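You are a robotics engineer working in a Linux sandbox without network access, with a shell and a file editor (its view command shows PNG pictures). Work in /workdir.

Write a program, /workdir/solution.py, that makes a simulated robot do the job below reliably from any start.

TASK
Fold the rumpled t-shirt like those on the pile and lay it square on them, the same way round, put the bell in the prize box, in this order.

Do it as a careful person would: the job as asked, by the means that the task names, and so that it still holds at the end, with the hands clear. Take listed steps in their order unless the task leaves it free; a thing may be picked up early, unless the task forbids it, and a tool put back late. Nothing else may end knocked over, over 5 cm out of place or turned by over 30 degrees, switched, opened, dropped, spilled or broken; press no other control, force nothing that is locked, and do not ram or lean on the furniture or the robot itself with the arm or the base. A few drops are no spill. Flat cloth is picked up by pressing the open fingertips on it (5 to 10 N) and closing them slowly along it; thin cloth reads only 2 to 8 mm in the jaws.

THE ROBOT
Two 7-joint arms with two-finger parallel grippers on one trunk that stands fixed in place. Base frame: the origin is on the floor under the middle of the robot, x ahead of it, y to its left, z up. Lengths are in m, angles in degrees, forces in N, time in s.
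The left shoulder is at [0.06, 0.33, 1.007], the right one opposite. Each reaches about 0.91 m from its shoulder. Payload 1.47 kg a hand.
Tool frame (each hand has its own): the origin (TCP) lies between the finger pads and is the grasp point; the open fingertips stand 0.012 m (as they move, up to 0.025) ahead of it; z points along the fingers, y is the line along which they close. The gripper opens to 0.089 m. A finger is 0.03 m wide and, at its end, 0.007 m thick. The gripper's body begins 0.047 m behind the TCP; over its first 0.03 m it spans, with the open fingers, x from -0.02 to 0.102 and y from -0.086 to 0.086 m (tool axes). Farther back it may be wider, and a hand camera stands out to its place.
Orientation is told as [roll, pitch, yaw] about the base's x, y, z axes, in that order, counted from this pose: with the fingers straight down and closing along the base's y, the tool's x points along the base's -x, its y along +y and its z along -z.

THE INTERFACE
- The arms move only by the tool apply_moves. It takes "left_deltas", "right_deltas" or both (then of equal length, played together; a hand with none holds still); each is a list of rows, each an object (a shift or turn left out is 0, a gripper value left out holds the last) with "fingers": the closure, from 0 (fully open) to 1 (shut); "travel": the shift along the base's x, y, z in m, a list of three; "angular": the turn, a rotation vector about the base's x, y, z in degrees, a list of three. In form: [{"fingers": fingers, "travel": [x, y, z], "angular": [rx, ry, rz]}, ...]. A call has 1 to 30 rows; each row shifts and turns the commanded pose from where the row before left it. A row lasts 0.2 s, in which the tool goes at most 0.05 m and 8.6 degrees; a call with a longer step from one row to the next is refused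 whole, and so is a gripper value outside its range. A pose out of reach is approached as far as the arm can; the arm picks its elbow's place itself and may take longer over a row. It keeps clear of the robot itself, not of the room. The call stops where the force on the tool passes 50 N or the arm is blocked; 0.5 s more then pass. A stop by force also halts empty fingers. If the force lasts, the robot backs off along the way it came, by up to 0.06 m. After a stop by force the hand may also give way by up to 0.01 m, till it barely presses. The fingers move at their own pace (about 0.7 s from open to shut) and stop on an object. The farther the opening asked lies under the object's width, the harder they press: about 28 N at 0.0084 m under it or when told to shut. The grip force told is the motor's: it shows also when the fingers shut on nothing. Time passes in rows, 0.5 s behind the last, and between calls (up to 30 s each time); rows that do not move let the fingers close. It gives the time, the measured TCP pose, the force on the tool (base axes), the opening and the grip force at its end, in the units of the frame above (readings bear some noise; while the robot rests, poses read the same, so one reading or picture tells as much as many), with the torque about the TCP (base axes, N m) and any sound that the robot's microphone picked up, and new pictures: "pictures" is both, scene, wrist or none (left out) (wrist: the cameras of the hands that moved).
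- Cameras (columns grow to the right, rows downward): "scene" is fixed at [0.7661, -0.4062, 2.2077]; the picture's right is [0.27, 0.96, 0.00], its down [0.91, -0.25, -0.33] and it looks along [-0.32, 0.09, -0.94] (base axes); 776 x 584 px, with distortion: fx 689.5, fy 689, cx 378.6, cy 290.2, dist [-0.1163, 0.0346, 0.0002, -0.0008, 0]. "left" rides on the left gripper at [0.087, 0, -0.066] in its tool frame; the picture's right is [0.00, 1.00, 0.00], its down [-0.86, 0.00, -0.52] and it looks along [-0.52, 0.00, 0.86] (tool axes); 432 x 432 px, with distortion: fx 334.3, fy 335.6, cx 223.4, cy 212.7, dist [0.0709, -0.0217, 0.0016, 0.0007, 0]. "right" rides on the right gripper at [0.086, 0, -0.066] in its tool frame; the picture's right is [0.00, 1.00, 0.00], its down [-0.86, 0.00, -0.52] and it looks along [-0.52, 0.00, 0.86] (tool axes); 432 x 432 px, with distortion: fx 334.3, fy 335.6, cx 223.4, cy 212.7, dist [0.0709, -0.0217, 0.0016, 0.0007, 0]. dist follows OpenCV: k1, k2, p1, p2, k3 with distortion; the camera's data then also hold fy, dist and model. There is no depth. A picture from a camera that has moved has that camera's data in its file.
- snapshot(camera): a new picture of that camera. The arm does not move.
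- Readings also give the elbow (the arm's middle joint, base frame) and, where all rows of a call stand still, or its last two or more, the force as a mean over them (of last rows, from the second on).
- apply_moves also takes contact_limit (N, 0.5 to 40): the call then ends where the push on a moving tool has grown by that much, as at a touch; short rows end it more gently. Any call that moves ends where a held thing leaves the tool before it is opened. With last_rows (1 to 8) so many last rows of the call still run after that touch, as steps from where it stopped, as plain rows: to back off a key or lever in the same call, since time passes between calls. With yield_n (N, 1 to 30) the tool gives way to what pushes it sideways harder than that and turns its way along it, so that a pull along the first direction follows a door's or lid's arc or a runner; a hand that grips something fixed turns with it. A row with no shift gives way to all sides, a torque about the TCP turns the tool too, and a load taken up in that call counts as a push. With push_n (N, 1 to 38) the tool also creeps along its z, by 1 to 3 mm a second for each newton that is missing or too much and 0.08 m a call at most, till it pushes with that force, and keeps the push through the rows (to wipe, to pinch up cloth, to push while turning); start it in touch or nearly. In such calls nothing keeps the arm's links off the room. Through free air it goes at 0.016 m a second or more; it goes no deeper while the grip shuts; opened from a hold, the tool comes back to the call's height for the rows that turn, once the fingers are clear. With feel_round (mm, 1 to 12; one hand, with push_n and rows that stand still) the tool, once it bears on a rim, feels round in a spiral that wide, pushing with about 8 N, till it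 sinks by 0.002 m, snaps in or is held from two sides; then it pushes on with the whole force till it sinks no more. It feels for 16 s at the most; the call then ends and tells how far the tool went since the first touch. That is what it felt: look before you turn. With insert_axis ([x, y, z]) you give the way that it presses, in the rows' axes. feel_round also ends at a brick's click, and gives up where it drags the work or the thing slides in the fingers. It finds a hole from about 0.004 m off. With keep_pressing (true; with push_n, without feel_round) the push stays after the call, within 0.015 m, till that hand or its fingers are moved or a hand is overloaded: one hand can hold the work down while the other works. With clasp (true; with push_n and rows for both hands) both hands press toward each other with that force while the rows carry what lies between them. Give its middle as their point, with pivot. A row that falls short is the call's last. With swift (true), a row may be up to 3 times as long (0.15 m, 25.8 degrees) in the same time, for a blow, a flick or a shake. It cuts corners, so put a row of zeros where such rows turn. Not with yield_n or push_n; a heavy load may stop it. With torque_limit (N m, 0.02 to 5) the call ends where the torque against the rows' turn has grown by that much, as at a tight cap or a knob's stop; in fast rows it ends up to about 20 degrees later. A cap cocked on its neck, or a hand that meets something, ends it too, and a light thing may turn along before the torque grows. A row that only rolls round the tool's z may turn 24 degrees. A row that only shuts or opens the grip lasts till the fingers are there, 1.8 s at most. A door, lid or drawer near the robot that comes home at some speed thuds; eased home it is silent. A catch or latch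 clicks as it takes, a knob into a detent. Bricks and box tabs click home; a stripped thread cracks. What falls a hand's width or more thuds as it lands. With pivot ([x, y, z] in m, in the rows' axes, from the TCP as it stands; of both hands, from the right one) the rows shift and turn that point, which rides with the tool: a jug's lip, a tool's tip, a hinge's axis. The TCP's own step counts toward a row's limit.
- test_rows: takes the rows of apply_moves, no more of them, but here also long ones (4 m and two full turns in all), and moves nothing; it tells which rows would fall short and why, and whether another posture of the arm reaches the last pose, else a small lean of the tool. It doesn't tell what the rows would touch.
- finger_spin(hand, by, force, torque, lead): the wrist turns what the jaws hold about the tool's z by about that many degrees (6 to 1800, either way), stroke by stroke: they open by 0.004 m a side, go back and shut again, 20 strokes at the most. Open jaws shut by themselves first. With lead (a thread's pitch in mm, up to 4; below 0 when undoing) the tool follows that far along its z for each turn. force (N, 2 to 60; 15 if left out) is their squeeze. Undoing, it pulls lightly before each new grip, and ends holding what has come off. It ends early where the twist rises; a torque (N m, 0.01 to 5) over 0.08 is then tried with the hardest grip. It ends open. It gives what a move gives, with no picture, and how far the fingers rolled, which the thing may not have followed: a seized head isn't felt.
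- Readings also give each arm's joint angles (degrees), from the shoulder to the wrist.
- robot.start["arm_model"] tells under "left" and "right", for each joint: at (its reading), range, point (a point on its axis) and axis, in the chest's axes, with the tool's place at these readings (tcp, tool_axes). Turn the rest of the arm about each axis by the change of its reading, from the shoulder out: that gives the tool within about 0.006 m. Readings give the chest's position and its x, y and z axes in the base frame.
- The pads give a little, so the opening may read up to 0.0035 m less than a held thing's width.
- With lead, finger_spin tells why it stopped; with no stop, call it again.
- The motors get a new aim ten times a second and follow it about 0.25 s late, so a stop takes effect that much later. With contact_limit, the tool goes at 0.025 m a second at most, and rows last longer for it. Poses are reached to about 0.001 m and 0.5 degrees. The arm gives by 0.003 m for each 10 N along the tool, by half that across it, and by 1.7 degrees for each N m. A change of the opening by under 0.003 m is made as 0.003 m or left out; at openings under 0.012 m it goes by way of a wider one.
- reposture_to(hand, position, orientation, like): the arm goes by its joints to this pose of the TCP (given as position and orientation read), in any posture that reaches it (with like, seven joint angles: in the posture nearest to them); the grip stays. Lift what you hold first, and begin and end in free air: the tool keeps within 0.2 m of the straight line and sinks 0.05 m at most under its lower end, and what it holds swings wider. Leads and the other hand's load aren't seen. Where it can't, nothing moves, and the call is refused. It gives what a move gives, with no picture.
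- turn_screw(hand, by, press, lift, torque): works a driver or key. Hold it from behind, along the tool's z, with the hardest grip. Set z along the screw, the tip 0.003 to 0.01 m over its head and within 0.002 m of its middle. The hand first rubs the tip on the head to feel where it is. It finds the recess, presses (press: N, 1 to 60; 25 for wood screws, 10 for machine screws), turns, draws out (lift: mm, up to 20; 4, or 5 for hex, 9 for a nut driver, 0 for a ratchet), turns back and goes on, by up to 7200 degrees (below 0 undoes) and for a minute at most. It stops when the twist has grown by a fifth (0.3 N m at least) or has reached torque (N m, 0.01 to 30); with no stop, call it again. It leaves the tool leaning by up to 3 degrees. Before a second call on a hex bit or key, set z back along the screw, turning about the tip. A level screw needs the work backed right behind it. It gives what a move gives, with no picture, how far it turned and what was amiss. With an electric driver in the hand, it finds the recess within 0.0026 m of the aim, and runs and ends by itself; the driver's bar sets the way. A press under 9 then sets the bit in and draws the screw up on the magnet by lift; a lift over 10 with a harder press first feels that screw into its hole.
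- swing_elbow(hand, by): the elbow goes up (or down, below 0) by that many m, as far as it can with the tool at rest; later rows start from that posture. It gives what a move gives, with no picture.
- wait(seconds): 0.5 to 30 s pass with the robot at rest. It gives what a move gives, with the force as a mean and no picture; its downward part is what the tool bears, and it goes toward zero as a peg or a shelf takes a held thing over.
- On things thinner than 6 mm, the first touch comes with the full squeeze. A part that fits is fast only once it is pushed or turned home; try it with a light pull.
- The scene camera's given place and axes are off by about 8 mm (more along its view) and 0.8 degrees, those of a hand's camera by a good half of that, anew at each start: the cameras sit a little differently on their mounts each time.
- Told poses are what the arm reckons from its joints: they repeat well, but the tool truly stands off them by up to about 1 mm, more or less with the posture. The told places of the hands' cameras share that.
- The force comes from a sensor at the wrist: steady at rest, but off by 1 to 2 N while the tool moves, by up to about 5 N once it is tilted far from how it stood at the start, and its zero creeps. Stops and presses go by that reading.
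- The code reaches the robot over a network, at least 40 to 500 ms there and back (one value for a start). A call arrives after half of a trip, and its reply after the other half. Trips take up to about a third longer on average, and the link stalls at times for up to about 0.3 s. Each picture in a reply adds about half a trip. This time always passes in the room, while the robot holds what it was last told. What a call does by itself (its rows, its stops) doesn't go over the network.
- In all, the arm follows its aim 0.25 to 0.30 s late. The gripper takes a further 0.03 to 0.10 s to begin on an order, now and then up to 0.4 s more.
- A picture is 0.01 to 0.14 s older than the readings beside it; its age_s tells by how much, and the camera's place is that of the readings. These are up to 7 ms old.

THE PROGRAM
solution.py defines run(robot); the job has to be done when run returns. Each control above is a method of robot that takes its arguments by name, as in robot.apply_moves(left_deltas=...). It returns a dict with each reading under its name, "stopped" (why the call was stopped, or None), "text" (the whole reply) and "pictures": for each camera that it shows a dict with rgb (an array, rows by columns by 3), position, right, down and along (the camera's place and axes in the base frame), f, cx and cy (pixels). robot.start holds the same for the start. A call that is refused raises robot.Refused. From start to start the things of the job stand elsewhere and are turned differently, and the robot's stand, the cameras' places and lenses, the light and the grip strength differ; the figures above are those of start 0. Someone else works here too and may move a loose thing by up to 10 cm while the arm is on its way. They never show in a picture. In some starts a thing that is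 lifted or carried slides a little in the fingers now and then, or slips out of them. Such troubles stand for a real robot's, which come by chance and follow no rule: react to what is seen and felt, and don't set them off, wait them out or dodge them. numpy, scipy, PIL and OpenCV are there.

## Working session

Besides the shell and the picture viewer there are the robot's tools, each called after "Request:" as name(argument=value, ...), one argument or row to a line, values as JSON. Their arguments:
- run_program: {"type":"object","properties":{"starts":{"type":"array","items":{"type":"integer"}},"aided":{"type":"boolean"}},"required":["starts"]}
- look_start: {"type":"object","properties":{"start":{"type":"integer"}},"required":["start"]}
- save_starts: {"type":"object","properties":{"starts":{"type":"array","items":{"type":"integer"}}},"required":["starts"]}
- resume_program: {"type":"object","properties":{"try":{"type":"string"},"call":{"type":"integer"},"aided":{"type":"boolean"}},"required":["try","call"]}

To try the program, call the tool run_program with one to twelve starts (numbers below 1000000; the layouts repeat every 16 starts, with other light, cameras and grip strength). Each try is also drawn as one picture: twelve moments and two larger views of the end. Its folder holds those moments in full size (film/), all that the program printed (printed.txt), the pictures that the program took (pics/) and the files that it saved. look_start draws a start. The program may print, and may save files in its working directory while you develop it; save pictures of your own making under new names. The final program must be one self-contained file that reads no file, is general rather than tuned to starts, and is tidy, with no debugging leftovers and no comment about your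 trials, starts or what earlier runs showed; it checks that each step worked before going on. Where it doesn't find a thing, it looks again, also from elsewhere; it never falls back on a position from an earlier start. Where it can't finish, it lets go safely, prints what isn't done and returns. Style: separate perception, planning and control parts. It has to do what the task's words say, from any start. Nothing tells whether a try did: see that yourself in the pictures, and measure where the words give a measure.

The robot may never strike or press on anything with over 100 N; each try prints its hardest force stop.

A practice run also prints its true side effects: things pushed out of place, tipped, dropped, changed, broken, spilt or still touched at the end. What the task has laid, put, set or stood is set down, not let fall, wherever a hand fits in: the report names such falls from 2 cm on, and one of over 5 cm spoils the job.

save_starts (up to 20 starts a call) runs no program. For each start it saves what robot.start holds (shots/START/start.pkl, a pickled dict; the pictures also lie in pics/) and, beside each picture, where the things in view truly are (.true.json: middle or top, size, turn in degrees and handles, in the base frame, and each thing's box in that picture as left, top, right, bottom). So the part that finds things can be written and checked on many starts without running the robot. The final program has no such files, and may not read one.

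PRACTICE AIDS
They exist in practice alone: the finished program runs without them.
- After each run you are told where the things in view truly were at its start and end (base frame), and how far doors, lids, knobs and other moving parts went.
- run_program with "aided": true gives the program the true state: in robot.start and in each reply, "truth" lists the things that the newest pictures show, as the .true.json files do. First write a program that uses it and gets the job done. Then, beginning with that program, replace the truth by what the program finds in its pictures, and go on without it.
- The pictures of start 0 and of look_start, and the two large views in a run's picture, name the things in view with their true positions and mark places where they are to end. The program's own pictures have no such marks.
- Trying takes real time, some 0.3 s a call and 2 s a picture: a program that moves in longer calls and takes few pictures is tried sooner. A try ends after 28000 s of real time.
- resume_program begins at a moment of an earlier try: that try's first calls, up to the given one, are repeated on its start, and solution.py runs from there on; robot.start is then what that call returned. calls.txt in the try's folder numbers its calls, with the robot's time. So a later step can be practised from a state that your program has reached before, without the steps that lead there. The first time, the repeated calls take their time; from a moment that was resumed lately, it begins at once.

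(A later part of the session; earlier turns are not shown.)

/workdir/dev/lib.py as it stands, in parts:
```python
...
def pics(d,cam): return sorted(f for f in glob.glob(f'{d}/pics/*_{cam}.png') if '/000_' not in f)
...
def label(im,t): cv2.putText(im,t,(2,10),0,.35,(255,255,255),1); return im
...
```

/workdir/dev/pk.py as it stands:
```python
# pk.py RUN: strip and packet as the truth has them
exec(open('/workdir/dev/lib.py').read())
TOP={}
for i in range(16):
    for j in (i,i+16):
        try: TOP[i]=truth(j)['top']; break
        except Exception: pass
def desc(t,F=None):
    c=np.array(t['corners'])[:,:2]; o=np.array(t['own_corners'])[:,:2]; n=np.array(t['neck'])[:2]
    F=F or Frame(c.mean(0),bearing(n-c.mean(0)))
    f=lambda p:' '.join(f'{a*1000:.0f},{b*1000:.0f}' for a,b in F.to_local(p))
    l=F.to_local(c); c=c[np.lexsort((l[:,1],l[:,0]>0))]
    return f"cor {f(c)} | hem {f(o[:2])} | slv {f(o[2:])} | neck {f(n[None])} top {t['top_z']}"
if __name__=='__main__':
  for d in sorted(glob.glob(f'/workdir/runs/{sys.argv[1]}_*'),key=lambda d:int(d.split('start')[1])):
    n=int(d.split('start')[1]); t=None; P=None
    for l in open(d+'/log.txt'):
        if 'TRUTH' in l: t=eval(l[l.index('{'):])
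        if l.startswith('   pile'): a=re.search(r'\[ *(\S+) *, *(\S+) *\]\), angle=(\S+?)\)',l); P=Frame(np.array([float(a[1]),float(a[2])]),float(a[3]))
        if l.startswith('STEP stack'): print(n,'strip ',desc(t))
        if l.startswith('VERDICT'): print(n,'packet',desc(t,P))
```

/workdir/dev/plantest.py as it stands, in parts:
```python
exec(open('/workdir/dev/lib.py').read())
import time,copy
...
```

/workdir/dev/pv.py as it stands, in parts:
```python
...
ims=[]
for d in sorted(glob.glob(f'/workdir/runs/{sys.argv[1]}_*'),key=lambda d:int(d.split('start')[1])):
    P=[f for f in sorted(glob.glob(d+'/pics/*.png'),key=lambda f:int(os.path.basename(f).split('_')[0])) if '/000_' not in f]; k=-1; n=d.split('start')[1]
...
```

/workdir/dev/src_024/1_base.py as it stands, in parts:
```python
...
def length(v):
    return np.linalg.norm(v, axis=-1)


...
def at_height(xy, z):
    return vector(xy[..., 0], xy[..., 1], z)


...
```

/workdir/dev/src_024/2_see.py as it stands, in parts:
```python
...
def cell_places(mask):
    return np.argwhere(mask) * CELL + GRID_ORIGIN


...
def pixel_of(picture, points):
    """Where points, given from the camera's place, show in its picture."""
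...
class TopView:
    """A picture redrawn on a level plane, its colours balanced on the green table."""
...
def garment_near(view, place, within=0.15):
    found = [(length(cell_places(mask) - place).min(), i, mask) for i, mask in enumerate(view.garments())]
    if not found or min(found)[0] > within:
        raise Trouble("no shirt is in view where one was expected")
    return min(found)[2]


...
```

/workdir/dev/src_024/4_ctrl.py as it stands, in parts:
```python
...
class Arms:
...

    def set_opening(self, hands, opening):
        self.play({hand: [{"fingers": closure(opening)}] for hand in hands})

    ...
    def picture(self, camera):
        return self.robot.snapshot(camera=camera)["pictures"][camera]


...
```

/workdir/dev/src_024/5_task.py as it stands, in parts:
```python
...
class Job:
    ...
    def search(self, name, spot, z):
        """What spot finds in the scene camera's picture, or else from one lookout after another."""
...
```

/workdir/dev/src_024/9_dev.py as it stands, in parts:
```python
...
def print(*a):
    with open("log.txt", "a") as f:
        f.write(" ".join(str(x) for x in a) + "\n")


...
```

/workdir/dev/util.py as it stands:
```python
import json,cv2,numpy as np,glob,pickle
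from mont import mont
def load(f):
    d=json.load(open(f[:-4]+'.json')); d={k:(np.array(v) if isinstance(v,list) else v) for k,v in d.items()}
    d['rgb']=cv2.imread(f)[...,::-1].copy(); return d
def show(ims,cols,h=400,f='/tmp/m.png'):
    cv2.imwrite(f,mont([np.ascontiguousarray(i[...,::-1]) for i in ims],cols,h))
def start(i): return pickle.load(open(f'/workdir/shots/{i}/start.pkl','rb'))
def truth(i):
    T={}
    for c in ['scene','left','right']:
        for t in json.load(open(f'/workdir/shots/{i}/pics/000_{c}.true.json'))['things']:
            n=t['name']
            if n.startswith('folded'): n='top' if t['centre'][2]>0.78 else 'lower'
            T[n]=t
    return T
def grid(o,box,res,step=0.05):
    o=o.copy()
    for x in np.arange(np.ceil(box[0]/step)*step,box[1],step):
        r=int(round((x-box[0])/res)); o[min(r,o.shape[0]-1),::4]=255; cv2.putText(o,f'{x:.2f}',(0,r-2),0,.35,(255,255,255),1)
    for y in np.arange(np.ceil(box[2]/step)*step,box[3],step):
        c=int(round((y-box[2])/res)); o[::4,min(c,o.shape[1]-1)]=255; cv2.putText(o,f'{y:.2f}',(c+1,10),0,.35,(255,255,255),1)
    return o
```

View /tmp/m.png

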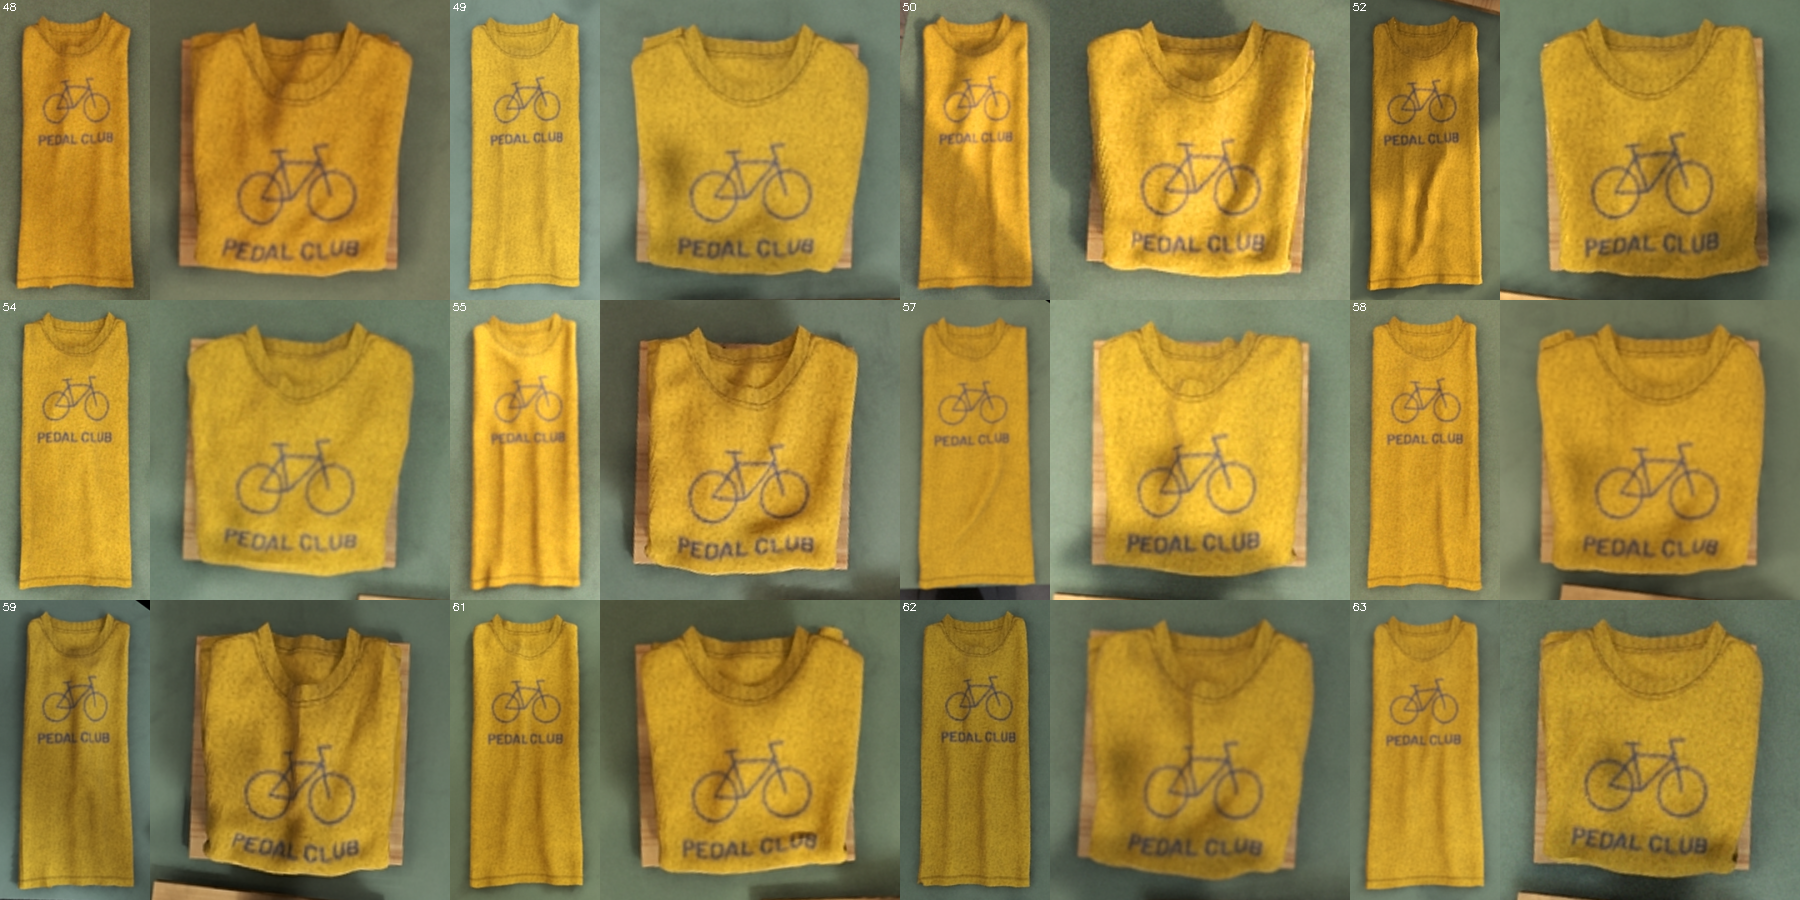

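```bash
cd /workdir/dev && python3 pk.py 024 | grep packet; grep TRUTH ../runs/024_start59/log.txt | tail -1; python3 - <<'E'
import json,glob
for f in glob.glob('/workdir/shots/11/pics/*scene*.true.json'):
    j=json.load(open(f)); j=j if isinstance(j,list) else j['things']
    for t in j:
        if 'folded' in t['name'] or 'board' in t['name'] or 'place' in str(t): print(t)
    print([t['name'] for t in j])
E
```

```text
48 packet cor -115,-94 -111,94 113,-97 115,102 | hem 118,50 117,-70 | slv 36,-1 -10,38 | neck 109,-10 top 0.837
49 packet cor -110,-95 -115,94 110,-98 108,110 | hem 121,70 111,-61 | slv 55,-11 28,-25 | neck 110,1 top 0.836
50 packet cor -111,-94 -119,84 112,-100 104,119 | hem 115,88 109,-70 | slv 57,21 22,35 | neck 119,7 top 0.839
52 packet cor -114,-100 -109,97 112,-91 110,104 | hem 119,63 89,-42 | slv 36,-10 52,26 | neck 116,3 top 0.834
54 packet cor -111,-95 -114,88 106,-112 105,106 | hem 112,68 111,-54 | slv 58,11 39,24 | neck 117,-6 top 0.837
55 packet cor -109,-95 -109,92 103,-110 111,103 | hem 114,60 118,-53 | slv 47,7 33,33 | neck 109,-1 top 0.839
57 packet cor -111,-91 -111,95 106,-100 112,99 | hem 121,46 91,-24 | slv 53,-17 52,16 | neck 110,-1 top 0.843
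58 packet cor -112,-94 -117,94 115,-92 107,117 | hem 116,88 117,-61 | slv 42,18 41,-17 | neck 111,-9 top 0.836
59 packet cor -116,-89 -113,88 108,-98 108,108 | hem 118,57 109,-61 | slv 36,27 23,-28 | neck 117,-3 top 0.841
61 packet cor -116,-96 -113,91 118,-102 108,95 | hem 113,31 121,-78 | slv 30,-10 35,2 | neck 110,-4 top 0.835
62 packet cor -108,-93 -113,97 106,-104 102,117 | hem 110,88 112,-43 | slv 53,12 22,5 | neck 115,-6 top 0.837
63 packet cor -118,-88 -104,98 101,-111 115,104 | hem 122,64 113,-54 | slv 51,21 50,-37 | neck 115,-10 top 0.831
      TRUTH {'corners': [[0.424, -0.283, 0.817], [0.432, -0.46, 0.816], [0.656, -0.456, 0.807], [0.644, -0.25, 0.801]], 'top_z': 0.841, 'own_corners': [[0.658, -0.301, 0.805], [0.655, -0.418, 0.806], [0.576, -0.335, 0.804], [0.567, -0.39, 0.817]], 'lies_open': 0.26, 'neck': [0.659, -0.36, 0.81]}
{'name': 'folded yellow t-shirt', 'centre': [0.542, -0.368, 0.788], 'size': [0.215, 0.244, 0.021], 'yaw': -85.0, 'tilt': 0, 'foot_top_z': [0.778, 0.798], 'box': [423, 153, 552, 218]}
{'name': 'prize board', 'centre': [0.318, -0.311, 0.748], 'size': [0.27, 0.13, 0.017], 'yaw': -92.0, 'tilt': 0, 'foot_top_z': [0.74, 0.757], 'box': [466, 220, 600, 323]}
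{'name': 'folded yellow t-shirt', 'centre': [0.554, -0.36, 0.767], 'size': [0.215, 0.244, 0.021], 'yaw': -88.0, 'tilt': 0, 'foot_top_z': [0.755, 0.779], 'box': [420, 156, 529, 230]}
{'name': 't-shirt board', 'centre': [0.547, -0.365, 0.748], 'size': [0.24, 0.25, 0.017], 'yaw': -86.0, 'tilt': 0, 'foot_top_z': [0.74, 0.757], 'box': [407, 151, 559, 248]}
['yellow t-shirt', 'bell', 'club box', 'folded yellow t-shirt', 'prize board', 'folded yellow t-shirt', 'prize box', 't-shirt board', 'red reflector']
```

View /workdir/runs/024_start59/film.png

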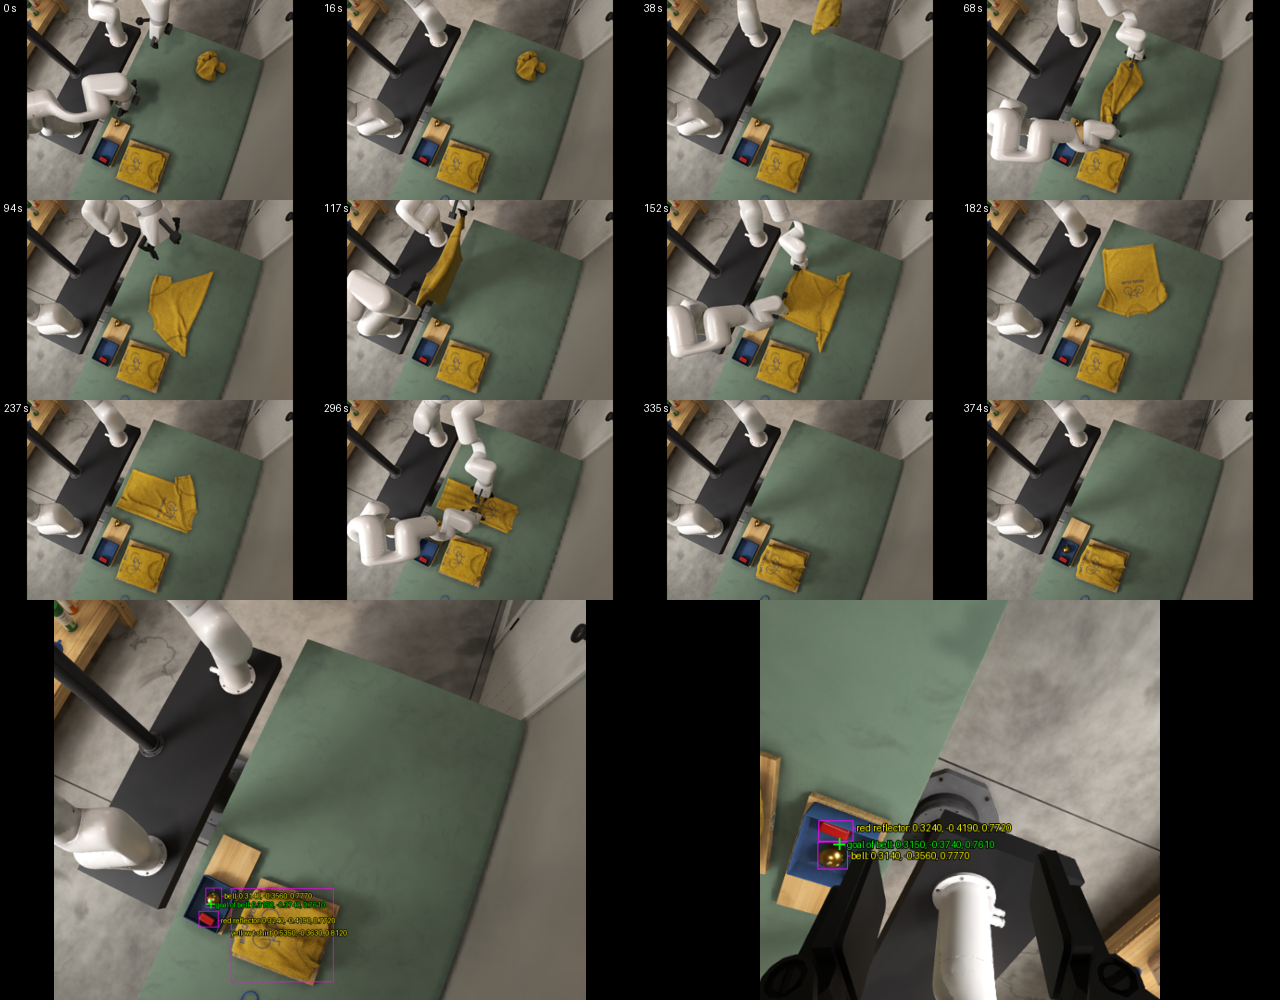

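```bash
cd /workdir/dev && cat > fin.py <<'E'
# fin.py RUN: final scene crops of the pile + stack step readings
exec(open('/workdir/dev/lib.py').read())
ims=[]
for d in sorted(glob.glob(f'/workdir/runs/{sys.argv[1]}_*'),key=lambda d:int(d.split('start')[1])):
    n=d.split('start')[1]; L=open(d+'/log.txt').read().split('\n')
    a=re.search(r'\[ *(\S+) *, *(\S+) *\]\), angle=(\S+?)\)',[l for l in L if l.startswith('   pile')][-1]); c=np.array([float(a[1]),float(a[2])])
    v=TopView(load(pics(d,'scene')[-1]),.815,False); c=cell_places(garment_near(v,c)).mean(0)
    uv=np.stack(np.meshgrid(np.arange(.15,-.15,-.001),np.arange(.15,-.15,-.001),indexing='ij'),-1)
    ims.append(label(cv2.remap(v.picture['rgb'],pixel_of(v.picture,at_height(c+uv,v.z)-v.eye),None,cv2.INTER_CUBIC),n))
    K=[i for i,l in enumerate(L) if 'hold stack' in l]
    if K and sys.argv[2:]:
        out=n
        for l in L[K[-1]+1:K[-1]+12]:
            m=re.findall(r'\| \w (\[\S+\]) (\[\S+\]) w=(\S+) F=(\[\S+\])',l)
            if len(m)==2 and 'travel' not in l and 'pinch>move' not in l and 'set_opening' not in l:
                (p,o,w,F),(q,o2,w2,F2)=[[eval(x) for x in k] for k in m]
                if w<20: out+=f' | {length(np.subtract(p,q))*1000:.0f} {o}{o2} w{w:.0f},{w2:.0f}'.replace(', ',',')
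        print(out)
show(ims,6,300)
E
python3 fin.py 024 v
```

```text
48 | 78 [-88,22,0][-88,-22,0] w6,8 | 82 [-88,27,0][-88,-27,0] w6,7 | 91 [-88,30,56][-89,-27,52] w5,6 | 92 [-89,27,40][-88,-27,40] w5,6
49 | 78 [11,-22,0][11,23,0] w6,7 | 79 [11,-23,-3][11,27,0] w6,5 | 92 [90,-27,-53][90,27,-52] w6,5 | 93 [90,-27,-40][90,27,-40] w6,5
50 | 72 [-80,22,0][-80,-22,0] w6,6 | 83 [-79,26,0][-79,-27,0] w6,6 | 90 [-89,29,54][-89,-27,52] w6,6 | 92 [-89,27,40][-89,-27,40] w6,6
52 | 81 [20,-22,0][20,22,0] w7,7 | 79 [20,-27,0][20,27,0] w6,7 | 90 [96,-27,-52][95,28,-52] w6,7 | 93 [96,-27,-40][96,26,-40] w6,7
54 | 77 [-71,23,0][-71,-22,0] w6,6 | 84 [-71,26,0][-71,-27,0] w6,5 | 91 [-89,30,55][-88,-27,52] w5,4 | 93 [-89,27,40][-89,-27,40] w5,4
55 | 77 [22,-22,0][22,23,0] w7,7 | 81 [23,-20,-5][23,26,0] w6,7 | 91 [88,-28,-56][88,27,-52] w6,6 | 92 [88,-27,-40][88,27,-40] w6,6
57 | 76 [-92,22,0][-91,-22,0] w7,7 | 82 [-91,27,0][-91,-27,0] w6,6 | 90 [-85,27,52][-85,-27,52] w5,6 | 92 [-85,27,40][-86,-27,40] w5,6
58 | 77 [22,-22,0][22,22,0] w7,7 | 81 [22,-19,-7][22,27,0] w6,6 | 90 [92,-29,-56][92,27,-52] w6,6 | 93 [92,-27,-40][92,27,-40] w6,6
59 | 79 [-89,23,0][-89,-22,1] w5,6 | 81 [-89,27,0][-89,-27,-1] w4,6 | 92 [-88,27,52][-87,-27,52] w4,5 | 91 [-87,27,40][-87,-27,40] w4,5
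61 | 79 [10,-22,0][10,23,1] w7,7 | 80 [10,-27,0][10,27,0] w7,7 | 91 [93,-29,-55][92,28,-52] w6,5 | 93 [93,-27,-40][93,27,-40] w6,5
62 | 80 [22,-22,0][22,23,0] w8,5 | 80 [22,-20,-5][21,27,0] w6,5 | 91 [91,-28,-54][91,27,-52] w6,4 | 93 [91,-27,-41][91,27,-40] w5,4
63 | 79 [18,-22,0][18,22,0] w6,6 | 80 [19,-27,0][19,27,0] w6,6 | 92 [90,-27,-52][91,27,-52] w5,5 | 92 [92,-27,-40][91,27,-40] w5,5
```

View /tmp/m.png

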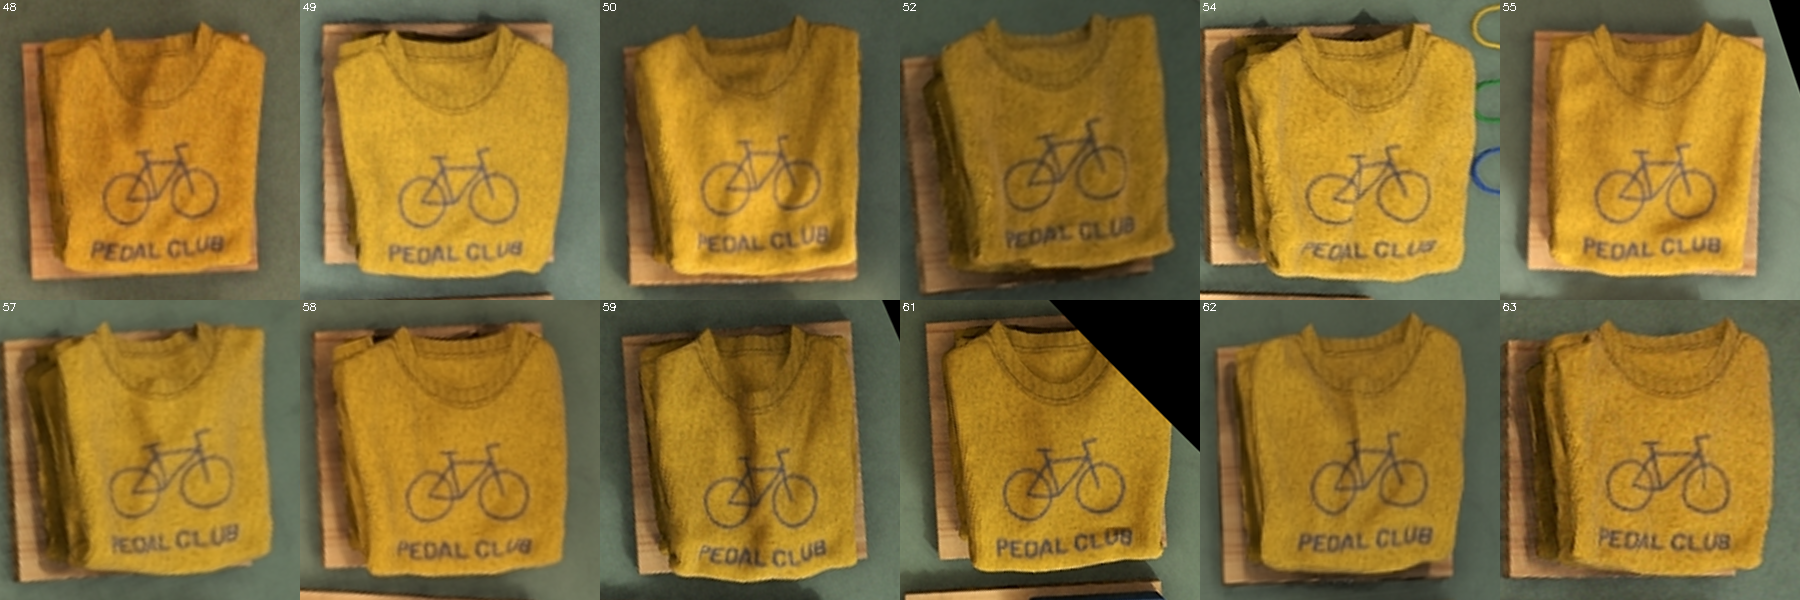

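```bash
cd /workdir/dev && python3 pk.py 024 | grep strip; grep TRUTH ../runs/024_start49/log.txt | sed 's/.*top_z/top_z/' | cut -c1-14 | uniq | tr '\n' ' '; cat exp/h2.py exp/d.py exp/common.py | cut -c1-220; cat head.py
```

```text
48 strip  cor -230,-99 -230,106 231,-97 229,90 | hem -232,45 -223,-43 | slv 141,-28 111,33 | neck 242,0 top 0.77
49 strip  cor -232,-92 -231,103 234,-100 230,89 | hem -234,51 -219,-54 | slv 151,-31 111,-57 | neck 242,0 top 0.765
50 strip  cor -232,-99 -235,104 238,-94 229,89 | hem -238,40 -228,-40 | slv 133,-36 121,14 | neck 239,0 top 0.772
52 strip  cor -229,-102 -235,106 232,-93 232,89 | hem -236,45 -223,-40 | slv 124,21 121,69 | neck 238,0 top 0.767
54 strip  cor -229,-108 -239,88 240,-78 228,99 | hem -235,40 -222,-47 | slv 136,-9 133,35 | neck 240,-0 top 0.771
55 strip  cor -233,-96 -235,99 238,-92 230,89 | hem -239,46 -228,-28 | slv 136,-51 131,-10 | neck 238,0 top 0.767
57 strip  cor -233,-93 -229,114 226,-97 237,76 | hem -235,48 -226,-30 | slv 133,19 129,77 | neck 236,-0 top 0.765
58 strip  cor -235,-102 -232,101 235,-90 232,92 | hem -232,38 -232,-49 | slv 134,2 119,-63 | neck 241,-0 top 0.766
59 strip  cor -235,-101 -235,107 234,-93 236,87 | hem -236,47 -219,-51 | slv 133,61 128,-1 | neck 243,0 top 0.771
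61 strip  cor -232,-101 -232,99 233,-90 231,93 | hem -233,31 -224,-56 | slv 125,14 136,65 | neck 239,0 top 0.767
62 strip  cor -232,-108 -236,93 244,-81 224,97 | hem -235,41 -229,-37 | slv 131,-39 119,13 | neck 241,-0 top 0.769
63 strip  cor -234,-102 -235,109 233,-90 235,84 | hem -235,49 -230,-44 | slv 132,65 126,-12 | neck 238,0 top 0.766
top_z': 0.842, top_z': 0.792, top_z': 0.764, top_z': 0.765, top_z': 0.773, top_z': 0.763, top_z': 0.765, top_z': 0.836, 
def resumed(robot):
    job = Job(robot); job.pile = Pile(frame=Frame(origin=np.array([ 0.605, -0.284]), angle=0.0), size=np.array([0.238, 0.216]), board=Frame(origin=np.array([ 0.61 , -0.282]), angle=0.0), board_size=np.array([0.25999994, 
    job.camera_errors = {h: np.array(e) for h, e in {'right': [-0.0038, 0.0017], 'left': [0.0024, 0.0032]}.items()}; job.shirt_place = np.array([0.553, 0.106])
    job.view("scene", TABLE_Z + 0.02)
    return job


SPLAY, SPREAD, HALF_FOLD_BITE = 6.0, 0.01, 0.056
def run(robot):
    job = resumed(robot); arms = job.arms
    shirt = job.look_at_shirt(); arms.park()
    piles = Frame(job.pile.frame.origin[None], np.array([job.pile.frame.angle]))
    hold = plan_half_fold(half_fold_grips(shirt)[:, None], piles, job.pile.size)[0]
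    print(hold.cost, [t[0].round(2) for t in hold.tracks.values()])
    part = lambda s: {h: t[s] for h, t in hold.tracks.items()}
    F = job.pile.frame
    G = Frame(np.mean([t[0, :2] for t in hold.tracks.values()], 0), shirt.frame.angle)
    pinch(arms, part(0), 0.05, (0, 0))
    arms.move(part(slice(1, 2)), STEADY, rest=2); note(arms, "up", G)
    arms.move(part(slice(2, 5)), STEADY, rest=2); note(arms, "top", F)
    arms.move(part(slice(5, 7)), GENTLE); note(arms, 6, F)
    arms.move(part(slice(7, 9)), GENTLE); note(arms, 8, F)
    arms.set_opening(HANDS, 0.028)
    arms.move({hand: [shifted(t[-1], 0.04 * unit(t[-1, :2] - t[-2, :2]), 0.017)] for hand, t in hold.tracks.items()}, GENTLE)
    arms.park(); note(arms, "parked", F)
    job.look(F.origin, PILE_Z + 0.012, height=0.45)

def note(arms, tag, F=None, cam="scene"):
    t = [t for t in arms.robot.snapshot(camera=cam)["truth"] if t["name"] == "yellow t-shirt"]
    if not t: return print("NOTE", tag, "unseen")
    t = t[0]; c = np.array(t["corners"])[:, :2]; o = np.array(t["own_corners"])[:, :2]; n = np.array(t["neck"])[:2]
    f = lambda p: " ".join(f"{a*1000:.0f},{b*1000:.0f}" for a, b in F.to_local(p))
    l = F.to_local(c); c = c[np.lexsort((l[:, 1], l[:, 0] > l[:, 0].mean()))]
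    print("NOTE", tag, f"W {np.ptp(l[:,1])*1000:.0f} cor {f(c)} | hem {f(o[:2])} | slv {f(o[2:])} | neck {f(n[None])} top {t['top_z']}")
# head.py RUNDIR CALL > exp/h.py : state of the Job at that call, for resume experiments
exec(open('/workdir/dev/lib.py').read())
d='/workdir/runs/'+sys.argv[1]; call=int(sys.argv[2]); pile=None; place=None
for l in open(d+'/log.txt'):
    m=re.match(r'  \[(\d+)\]',l)
    if m and int(m[1])>call: break
    if l.startswith('   pile'): pile=l[8:].strip().replace('array','np.array'); first=globals().get('first') or pile
    if 'TRUTH' in l: place=np.mean(eval(l[l.index('{'):])['corners'],0)[:2]; heap=globals().get('heap',place)
W=[f for f in sorted(glob.glob(d+'/pics/*t.png')) if '/000_' not in f]
E={}
for fs,p in ((W[:2],eval(first).frame.origin),(W[3:5],heap)):
    E[fs[0].split('_')[-1][:-4]]=camera_error([TopView(load(f),TABLE_Z+.008) for f in fs],p).round(4).tolist()
print(f'''
def resumed(robot):
    job = Job(robot); job.pile = {pile}
    job.camera_errors = {{h: np.array(e) for h, e in {E}.items()}}; job.shirt_place = np.array({place.round(3).tolist()})
    job.view("scene", TABLE_Z + 0.02)
    return job
''')
```

```bash
cd /workdir/dev && cat st.py; python3 st.py 024 fs,ss,s 59 55 49 58; grep -h "hold second\|  strip" ../runs/024_start{59,55,49,58,62,48}/log.txt | cut -c1-330 | uniq -w 30
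```

```text
# st.py RUN step,step,.. starts : the shirt in its own frame when these steps were chosen
exec(open('/workdir/dev/lib.py').read())
def cut(v,F,a,b,w,s=.0015):
    uv=np.stack(np.meshgrid(np.arange(b,a,-s),np.arange(w,-w,-s),indexing='ij'),-1)
    return cv2.remap(v.picture['rgb'],pixel_of(v.picture,at_height(F.to_world(uv),v.z)-v.eye),None,cv2.INTER_CUBIC)
if __name__=='__main__':
    ims=[]
    for n,f,l in steps(sys.argv[1]):
        t=''.join(w[0] for w in re.match(r'STEP (.*) match',l)[1].split())
        if t in sys.argv[2].split(',') and (not sys.argv[3:] or str(n) in sys.argv[3:]):
            v,S=shirt_of(f,l); ims.append(label(cut(v,S.frame,-.03,.51,.27),f'{n} {t} {os.path.basename(f)[:3]}'))
    show(ims,6,320)
   hold second side 0.03 {'left': [[0.69, 0.1, 0.74, -0.65, 0.0, 0.0], [0.7, -0.06, 0.9, -0.65, 10.51, -6.24], [0.71, 0.08, 0.75, -0.65, -0.0, 0.0]], 'right': [[0.27, 0.1, 0.74, -0.65, 0.0, 0.0], [0.26, -0.05, 0.9, -0.65, -0.0, -0.0], [0.26, 0.08, 0.75, -0.65, -0.0, -0.0]]}
   strip [[-0.0, -2.0, -2.0, -2.0, -5.0, -7.0, -9.0], [1.0, 1.0, -2.0, -4.0, -4.0, -3.0, -1.0]] -0.002 0.493
   strip [[0.0, -2.0, -2.0, -2.0, -4.0, -5.0, -9.0], [1.0, 1.0, -0.0, -4.0, -6.0, -4.0, -1.0]] -0.003 0.492
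   hold second side 0.04 {'left': [[0.41, 0.38, 0.74, -66.41, 0.0, 0.0], [0.54, 0.45, 0.9, -66.41, -0.0, -0.0], [0.42, 0.39, 0.75, -66.41, -0.0, -0.0]], 'right': [[0.58, -0.01, 0.74, 113.59, 0.0, 0.0], [0.72, 0.04, 0.9, 113.59, 1.33, -13.66], [0.6, -0.02, 0.75, 113.59, 0.0, -0.0]]}
   strip [[-4.0, -4.0, -5.0, -4.0, -2.0, -3.0, -3.0], [-6.0, -3.0, -4.0, -4.0, -3.0, -3.0, -4.0]] 0.001 0.491
   strip [[-3.0, -4.0, -5.0, -4.0, -3.0, -4.0, -4.0], [-7.0, -4.0, -4.0, -4.0, -4.0, -2.0, -3.0]] 0.0 0.49
   hold second side 0.0 {'left': [[0.4, 0.34, 0.74, -77.53, 0.0, 0.0], [0.55, 0.38, 0.9, -77.53, 0.0, 0.0], [0.42, 0.36, 0.75, -77.53, -0.0, -0.0]], 'right': [[0.49, -0.07, 0.74, 102.47, 0.0, 0.0], [0.64, -0.05, 0.9, 102.47, 0.0, -0.0], [0.51, -0.08, 0.75, 102.47, 0.0, -0.0]]}
   strip [[-3.0, -5.0, -5.0, -3.0, -2.0, -1.0, 1.0], [-5.0, -4.0, -1.0, -0.0, 1.0, -1.0, 1.0]] 0.007 0.492
   strip [[-3.0, -4.0, -5.0, -3.0, -2.0, -1.0, 1.0], [-5.0, -3.0, -2.0, -1.0, 1.0, 0.0, 2.0]] 0.008 0.492
   hold second side 0.03 {'left': [[0.41, 0.36, 0.74, -67.45, 0.0, 0.0], [0.55, 0.43, 0.9, -67.45, 0.0, 0.0], [0.42, 0.38, 0.75, -67.45, 0.0, 0.0]], 'right': [[0.58, -0.04, 0.74, 112.55, 0.0, 0.0], [0.72, 0.01, 0.9, 112.55, 0.84, -10.95], [0.6, -0.05, 0.75, 112.55, 0.0, 0.0]]}
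   strip [[0.0, -2.0, -2.0, -1.0, -2.0, -1.0, -1.0], [-3.0, -2.0, -1.0, -3.0, -2.0, -1.0, -4.0]] -0.002 0.488
   strip [[1.0, -2.0, -2.0, -0.0, -2.0, -1.0, -1.0], [-2.0, -2.0, -2.0, -4.0, -2.0, -2.0, -4.0]] -0.001 0.49
   hold second side 0.04 {'left': [[0.41, 0.39, 0.74, -67.6, 0.0, 0.0], [0.55, 0.45, 0.9, -67.6, 0.0, 0.0], [0.42, 0.41, 0.75, -67.6, 0.0, 0.0]], 'right': [[0.57, -0.01, 0.74, 112.4, 0.0, 0.0], [0.72, 0.04, 0.9, 112.4, 1.48, -12.87], [0.59, -0.02, 0.75, 112.4, 0.0, -0.0]]}
   strip [[-2.0, -2.0, -2.0, 0.0, 0.0, 1.0, 1.0], [-3.0, -2.0, -1.0, -2.0, -2.0, -2.0, -1.0]] -0.004 0.49
   strip [[-2.0, -3.0, -3.0, -1.0, -0.0, 1.0, 0.0], [-3.0, -1.0, -1.0, -2.0, -3.0, -3.0, -1.0]] -0.004 0.492
   hold second side 0.07 {'left': [[0.72, -0.03, 0.74, 2.63, 12.0, 0.0], [0.72, 0.13, 0.9, 2.63, 12.0, 0.0], [0.73, -0.01, 0.75, 2.63, 12.0, 0.0]], 'right': [[0.29, -0.05, 0.74, 2.63, 0.0, 0.0], [0.27, 0.1, 0.9, 2.63, 0.0, 0.0], [0.28, -0.03, 0.75, 2.63, 0.0, 0.0]]}
   strip [[1.0, -0.0, -3.0, -3.0, -4.0, -3.0, 1.0], [0.0, -2.0, -3.0, -4.0, -2.0, -3.0, -1.0]] 0.003 0.491
   strip [[2.0, -1.0, -3.0, -2.0, -3.0, -2.0, 1.0], [-1.0, -1.0, -2.0, -3.0, -1.0, -2.0, -2.0]] 0.004 0.491
```

View /tmp/m.png

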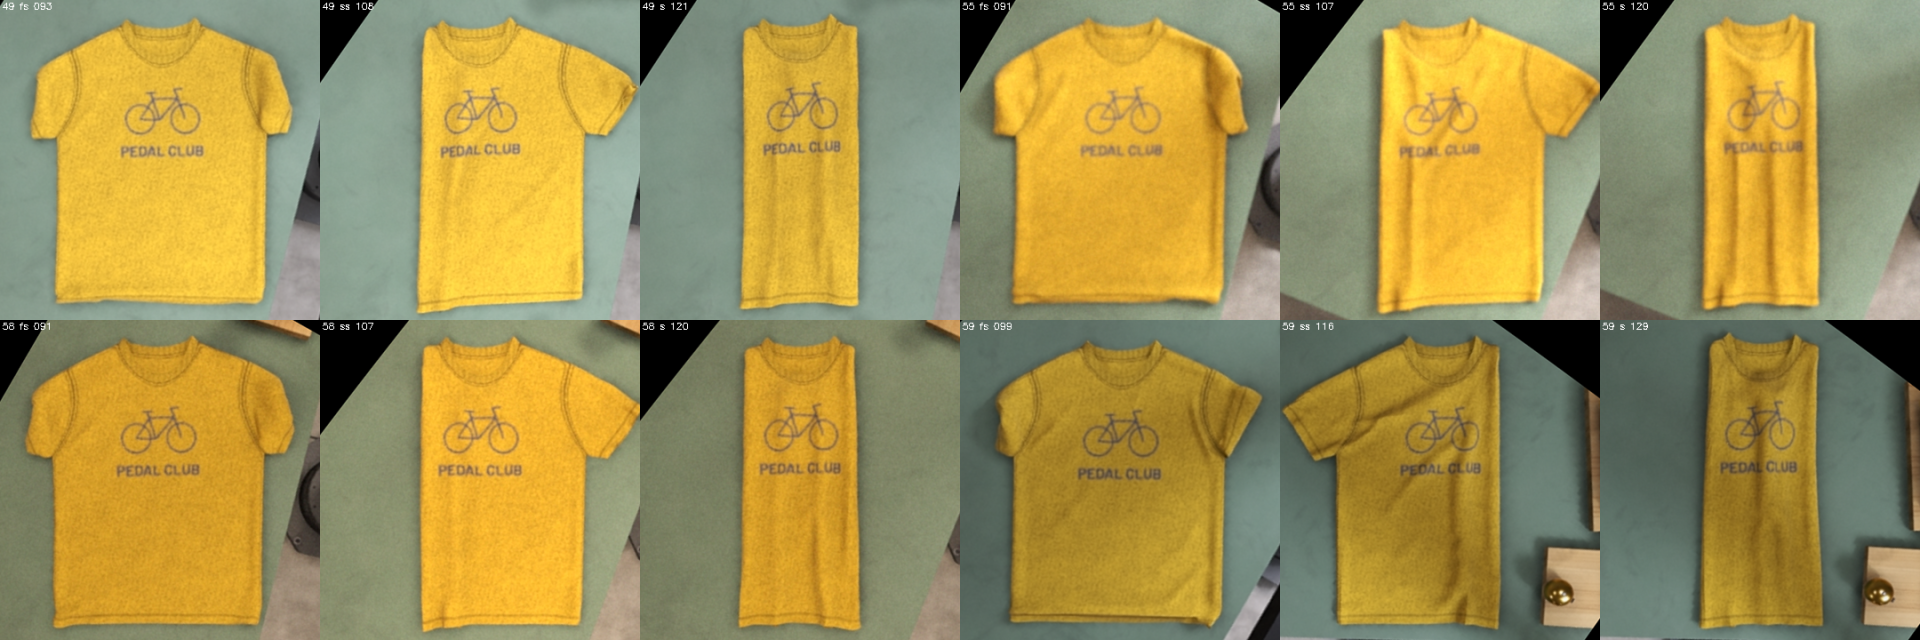

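```bash
cd /workdir/dev; grep -B4 -A12 "^Withdrawing" ../runs/024_start59/log.txt | sed 's/keep_at>//;s/advance_shirt>//;s/spread>carry_out>//' | cut -c1-300 | head -22
sed -i 's/^def fmt/LAY.update({20:(.656,-.11,4),21:(.605,-.11,0),22:(.555,-.04,2),23:(.605,-.04,4),24:(.656,-.18,0),25:(.555,-.18,3),26:(.656,-.8,3),27:(.656,-.6,6),28:(.706,-.4,3),29:(.505,-.4,3)})\ndef fmt/' plantest.py
(python3 plantest.py v 20 21 22 23 24 > /tmp/a.txt & python3 plantest.py v 25 26 27 28 29 > /tmp/b.txt; wait); cat /tmp/a.txt /tmp/b.txt | grep -v '^      '; grep -A4 '^2[02] ' /tmp/a.txt
```

```text
  [65] lift_and_lay>set_opening t=168 rt=7 | l [0.548,0.467,0.752] [30,0,0] w=28.1 F=[-0.2,0.1,0.2] q=[-70,42,58,117,-48,49,46] | r [0.269,0.306,0.751] [30,0,0] w=28.1 F=[0.3,-0.2,0.2] q=[51,58,34,69,-32,62,57] 
  [66] lift_and_lay>move t=170 rt=11 | l [0.525,0.502,0.769] [30,0,0] w=28.1 F=[-0.1,0.2,0.2] q=[-78,40,63,119,-48,51,42] | r [0.249,0.342,0.771] [30,0,0] w=28.1 F=[0.1,-0.1,0.0] q=[59,63,32,54,-31,70,56] 
  [67] lift_and_lay>park>travel>move t=172 rt=3 | l [0.525,0.502,0.909] [30,0,0] w=28.1 F=[0.0,0.1,0.1] q=[-91,61,98,109,-60,88,50] | r [0.249,0.342,0.84] [30,0,0] w=27.6 F=[0.1,-0.3,0.4] q=[60,60,34,49,-29,78,55] 
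      >> right hand out of reach, approached as far as the arm can: row 2 (row 2: the arm would meet the other arm; short by 0.07 m and 3.0 degrees)
Withdrawing the arms joint by joint: the left hand fell short of its aim.
  [68] reposture_to REFUSED it found no way there; nothing moved
The left arm keeps its posture: a move was refused (it found no way there; nothing moved).
  [69] lift_and_lay>park>reposture t=175 rt=3 | r [0.229,-0.693,1.077] [-65,0,0] w=27.6 F=[0.0,0.1,0.3] q=[-60,-15,-4,110,-1,84,1] 
Trying again: an arm could not be withdrawn.
  [70] let_go>set_opening t=177 rt=1 | l [0.525,0.502,0.909] [30,0,0] w=60.0 F=[0.1,0.2,0.1] q=[-91,61,98,109,-60,88,50] | r [0.229,-0.693,1.077] [-65,0,0] w=59.6 F=[0.1,0.2,0.4] q=[-60,-15,-4,110,-1,84,1] 
  [71] let_go>park>travel>move t=178 rt=1 | l [0.23,0.692,1.077] [65,1,-1] w=60.0 F=[-0.2,0.3,0.4] q=[-142,62,127,106,-50,112,46] 
  [72] let_go>park>reposture t=182 rt=3 | l [0.229,0.692,1.077] [65,0,0] w=60.0 F=[0.0,0.3,-0.1] q=[-60,-15,-4,111,-1,84,1] 
  [73] look_at_shirt>look>travel>move t=186 rt=4 | l [0.481,0.121,1.258] [-27,31,0] w=88.8 F=[-0.1,0.1,0.2] q=[-20,-25,31,96,21,75,-14] 
  [74] snapshot left
      TRUTH {'corners': [[0.258, 0.33, 0.761], [0.375, -0.05, 0.746], [0.755, 0.153, 0.749], [0.552, 0.488, 0.749]], 'top_z': 0.778, 'own_corners': [[0.552, 0.488, 0.749], [0.26, 0.327, 0.751], [0.408, -0.047, 0.756], [0.707, 0.199, 0.741]], 'lies_open': 0.91, 'neck': [0.619, 0.0, 0.742]}
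  [75] look_at_shirt>look>travel>move t=188 rt=2 | l [0.433,0.209,1.318] [-18,31,0] w=88.8 F=[0.0,0.2,-0.2] q=[-21,-30,20,91,20,88,-14] 
  [76] snapshot left
20 (0.656, -0.11) slid 0.0 dir-75,0 [2.5 1.8 6.8] th-60 sd-1 99.5 ->-80 [12.4 54.2  0.2 32.8] 11 18
21 (0.605, -0.11) slid 0.0 dir-30,0 [2.3 4.7 2.8] th-60 sd-1 32.5 ->-80 [ 6.5  3.1  0.  22.8] 11 18
22 (0.555, -0.04) slid 0.0 dir-30,-30 [ 2.6 63.6 17.3] th-60 sd-1 94.1 ->-70 [10.4 65.9  2.5 15.3] 12 18
23 (0.605, -0.04) slid 0.0 dir-30,-15 [ 2.8 88.9 61. ] th-15 sd-1 180.3 ->10 [ 17.5 106.4  47.4   9. ] 12 17
24 (0.656, -0.18) slid 0.0 dir-75,0 [1.8 1.  2.4] th-60 sd-1 32.6 ->-80 [ 6.5  3.2  0.  22.9] 10 15
25 (0.555, -0.18) slid 0.0 dir-90,0 [1.5 0.8 1.1] th-45 sd-1 3.6 ->-70 [0.3 1.  0.  2.2] 12 18
26 (0.656, -0.8) slid 0.38 dir-90,0 [0.8 0.4 3.6] th75 sd1 62.5 ->90 [ 7.6  0.1  0.  54.8] 9 14
27 (0.656, -0.6) slid 0.38 dir-90,0 [0.2 0.1 3.3] th0 sd1 14.4 ->0 [0.2 3.9 0.6 9.8] 9 14
28 (0.706, -0.4) slid 0.28 dir-90,0 [0.8 0.2 3.1] th-75 sd-1 15.8 ->-90 [11.6  0.2  0.   3.9] 9 14
29 (0.505, -0.4) slid 0.04 dir-90,0 [0.2 0.  0.9] th-45 sd-1 1.4 ->0 [0.  0.8 0.  0.6] 12 19
20 (0.656, -0.11) slid 0.0 dir-75,0 [2.5 1.8 6.8] th-60 sd-1 99.5 ->-80 [12.4 54.2  0.2 32.8] 11 18
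      l (0.40,0.48;80,0,0) (0.86,0.14;43,37,-45) (0.61,0.61;3,0,-0)      r (0.47,0.19;52,0,0) (0.60,-0.00;-1,23,0) (0.33,0.45;-41,20,19)  gaps 173:01 173:01 182:21 150:41 115:31 52:83 56:83 c=6.8
      l (0.42,0.43;105,0,0) (0.73,0.64;75,6,-25) (0.36,0.58;61,0,0)      r (0.61,0.11;82,0,0) (0.81,0.20;65,25,-96) (0.44,0.14;49,-0,0)  gaps 254:21 272:21 308:21 336:51 362:51 313:94 283:94 c=99.5
      l (0.54,0.61;70,0,0) (0.38,0.59;61,0,0) (0.52,0.62;68,-0,0)      r (0.61,0.17;58,18,0) (0.47,0.13;51,18,-0) (0.60,0.15;58,18,-0)  gaps 347:41 327:91 365:41 367:41 c=0.2
      l (0.52,0.38;4,-22,0) (0.80,-0.06;122,-27,-52) (0.54,-0.07;134,-27,-40)      r (0.44,0.37;-51,40,0) (0.81,-0.15;80,45,-52) (0.55,-0.17;75,45,-40)  gaps 76:01 -16:83 97:01 101:01 104:01 104:01 104:01 104:01 104:01 c=32.8
--
22 (0.555, -0.04) slid 0.0 dir-30,-30 [ 2.6 63.6 17.3] th-60 sd-1 94.1 ->-70 [10.4 65.9  2.5 15.3] 12 18
      l (0.24,0.73;8,0,0) (0.84,0.18;41,35,-37) (0.59,0.65;-1,-0,0)      r (0.16,0.44;51,30,0) (0.58,0.04;55,13,-20) (0.31,0.49;17,36,-13)  gaps 42:94 18:83 96:81 98:51 79:41 43:83 67:83 c=17.3
      l (0.40,0.47;98,0,0) (0.64,0.67;79,3,-14) (0.29,0.55;67,0,-0)      r (0.59,0.15;79,10,0) (0.79,0.25;72,18,-96) (0.44,0.12;60,10,-0)  gaps 269:21 288:21 322:21 349:51 376:51 334:41 319:91 c=94.1
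      l (0.45,0.61;75,0,0) (0.31,0.56;67,0,-0) (0.43,0.61;73,-0,0)      r (0.61,0.18;67,32,0) (0.47,0.12;62,32,0) (0.59,0.17;67,32,-0)  gaps 378:41 348:91 397:41 399:41 c=2.5
      l (0.48,0.38;13,-22,0) (0.70,0.01;119,-27,-52) (0.44,-0.00;133,-27,-40)      r (0.40,0.35;-43,22,0) (0.70,-0.08;71,27,-52) (0.44,-0.09;60,27,-40)  gaps 41:01 -5:73 62:01 66:01 70:01 70:01 70:01 70:01 70:01 c=15.3
```

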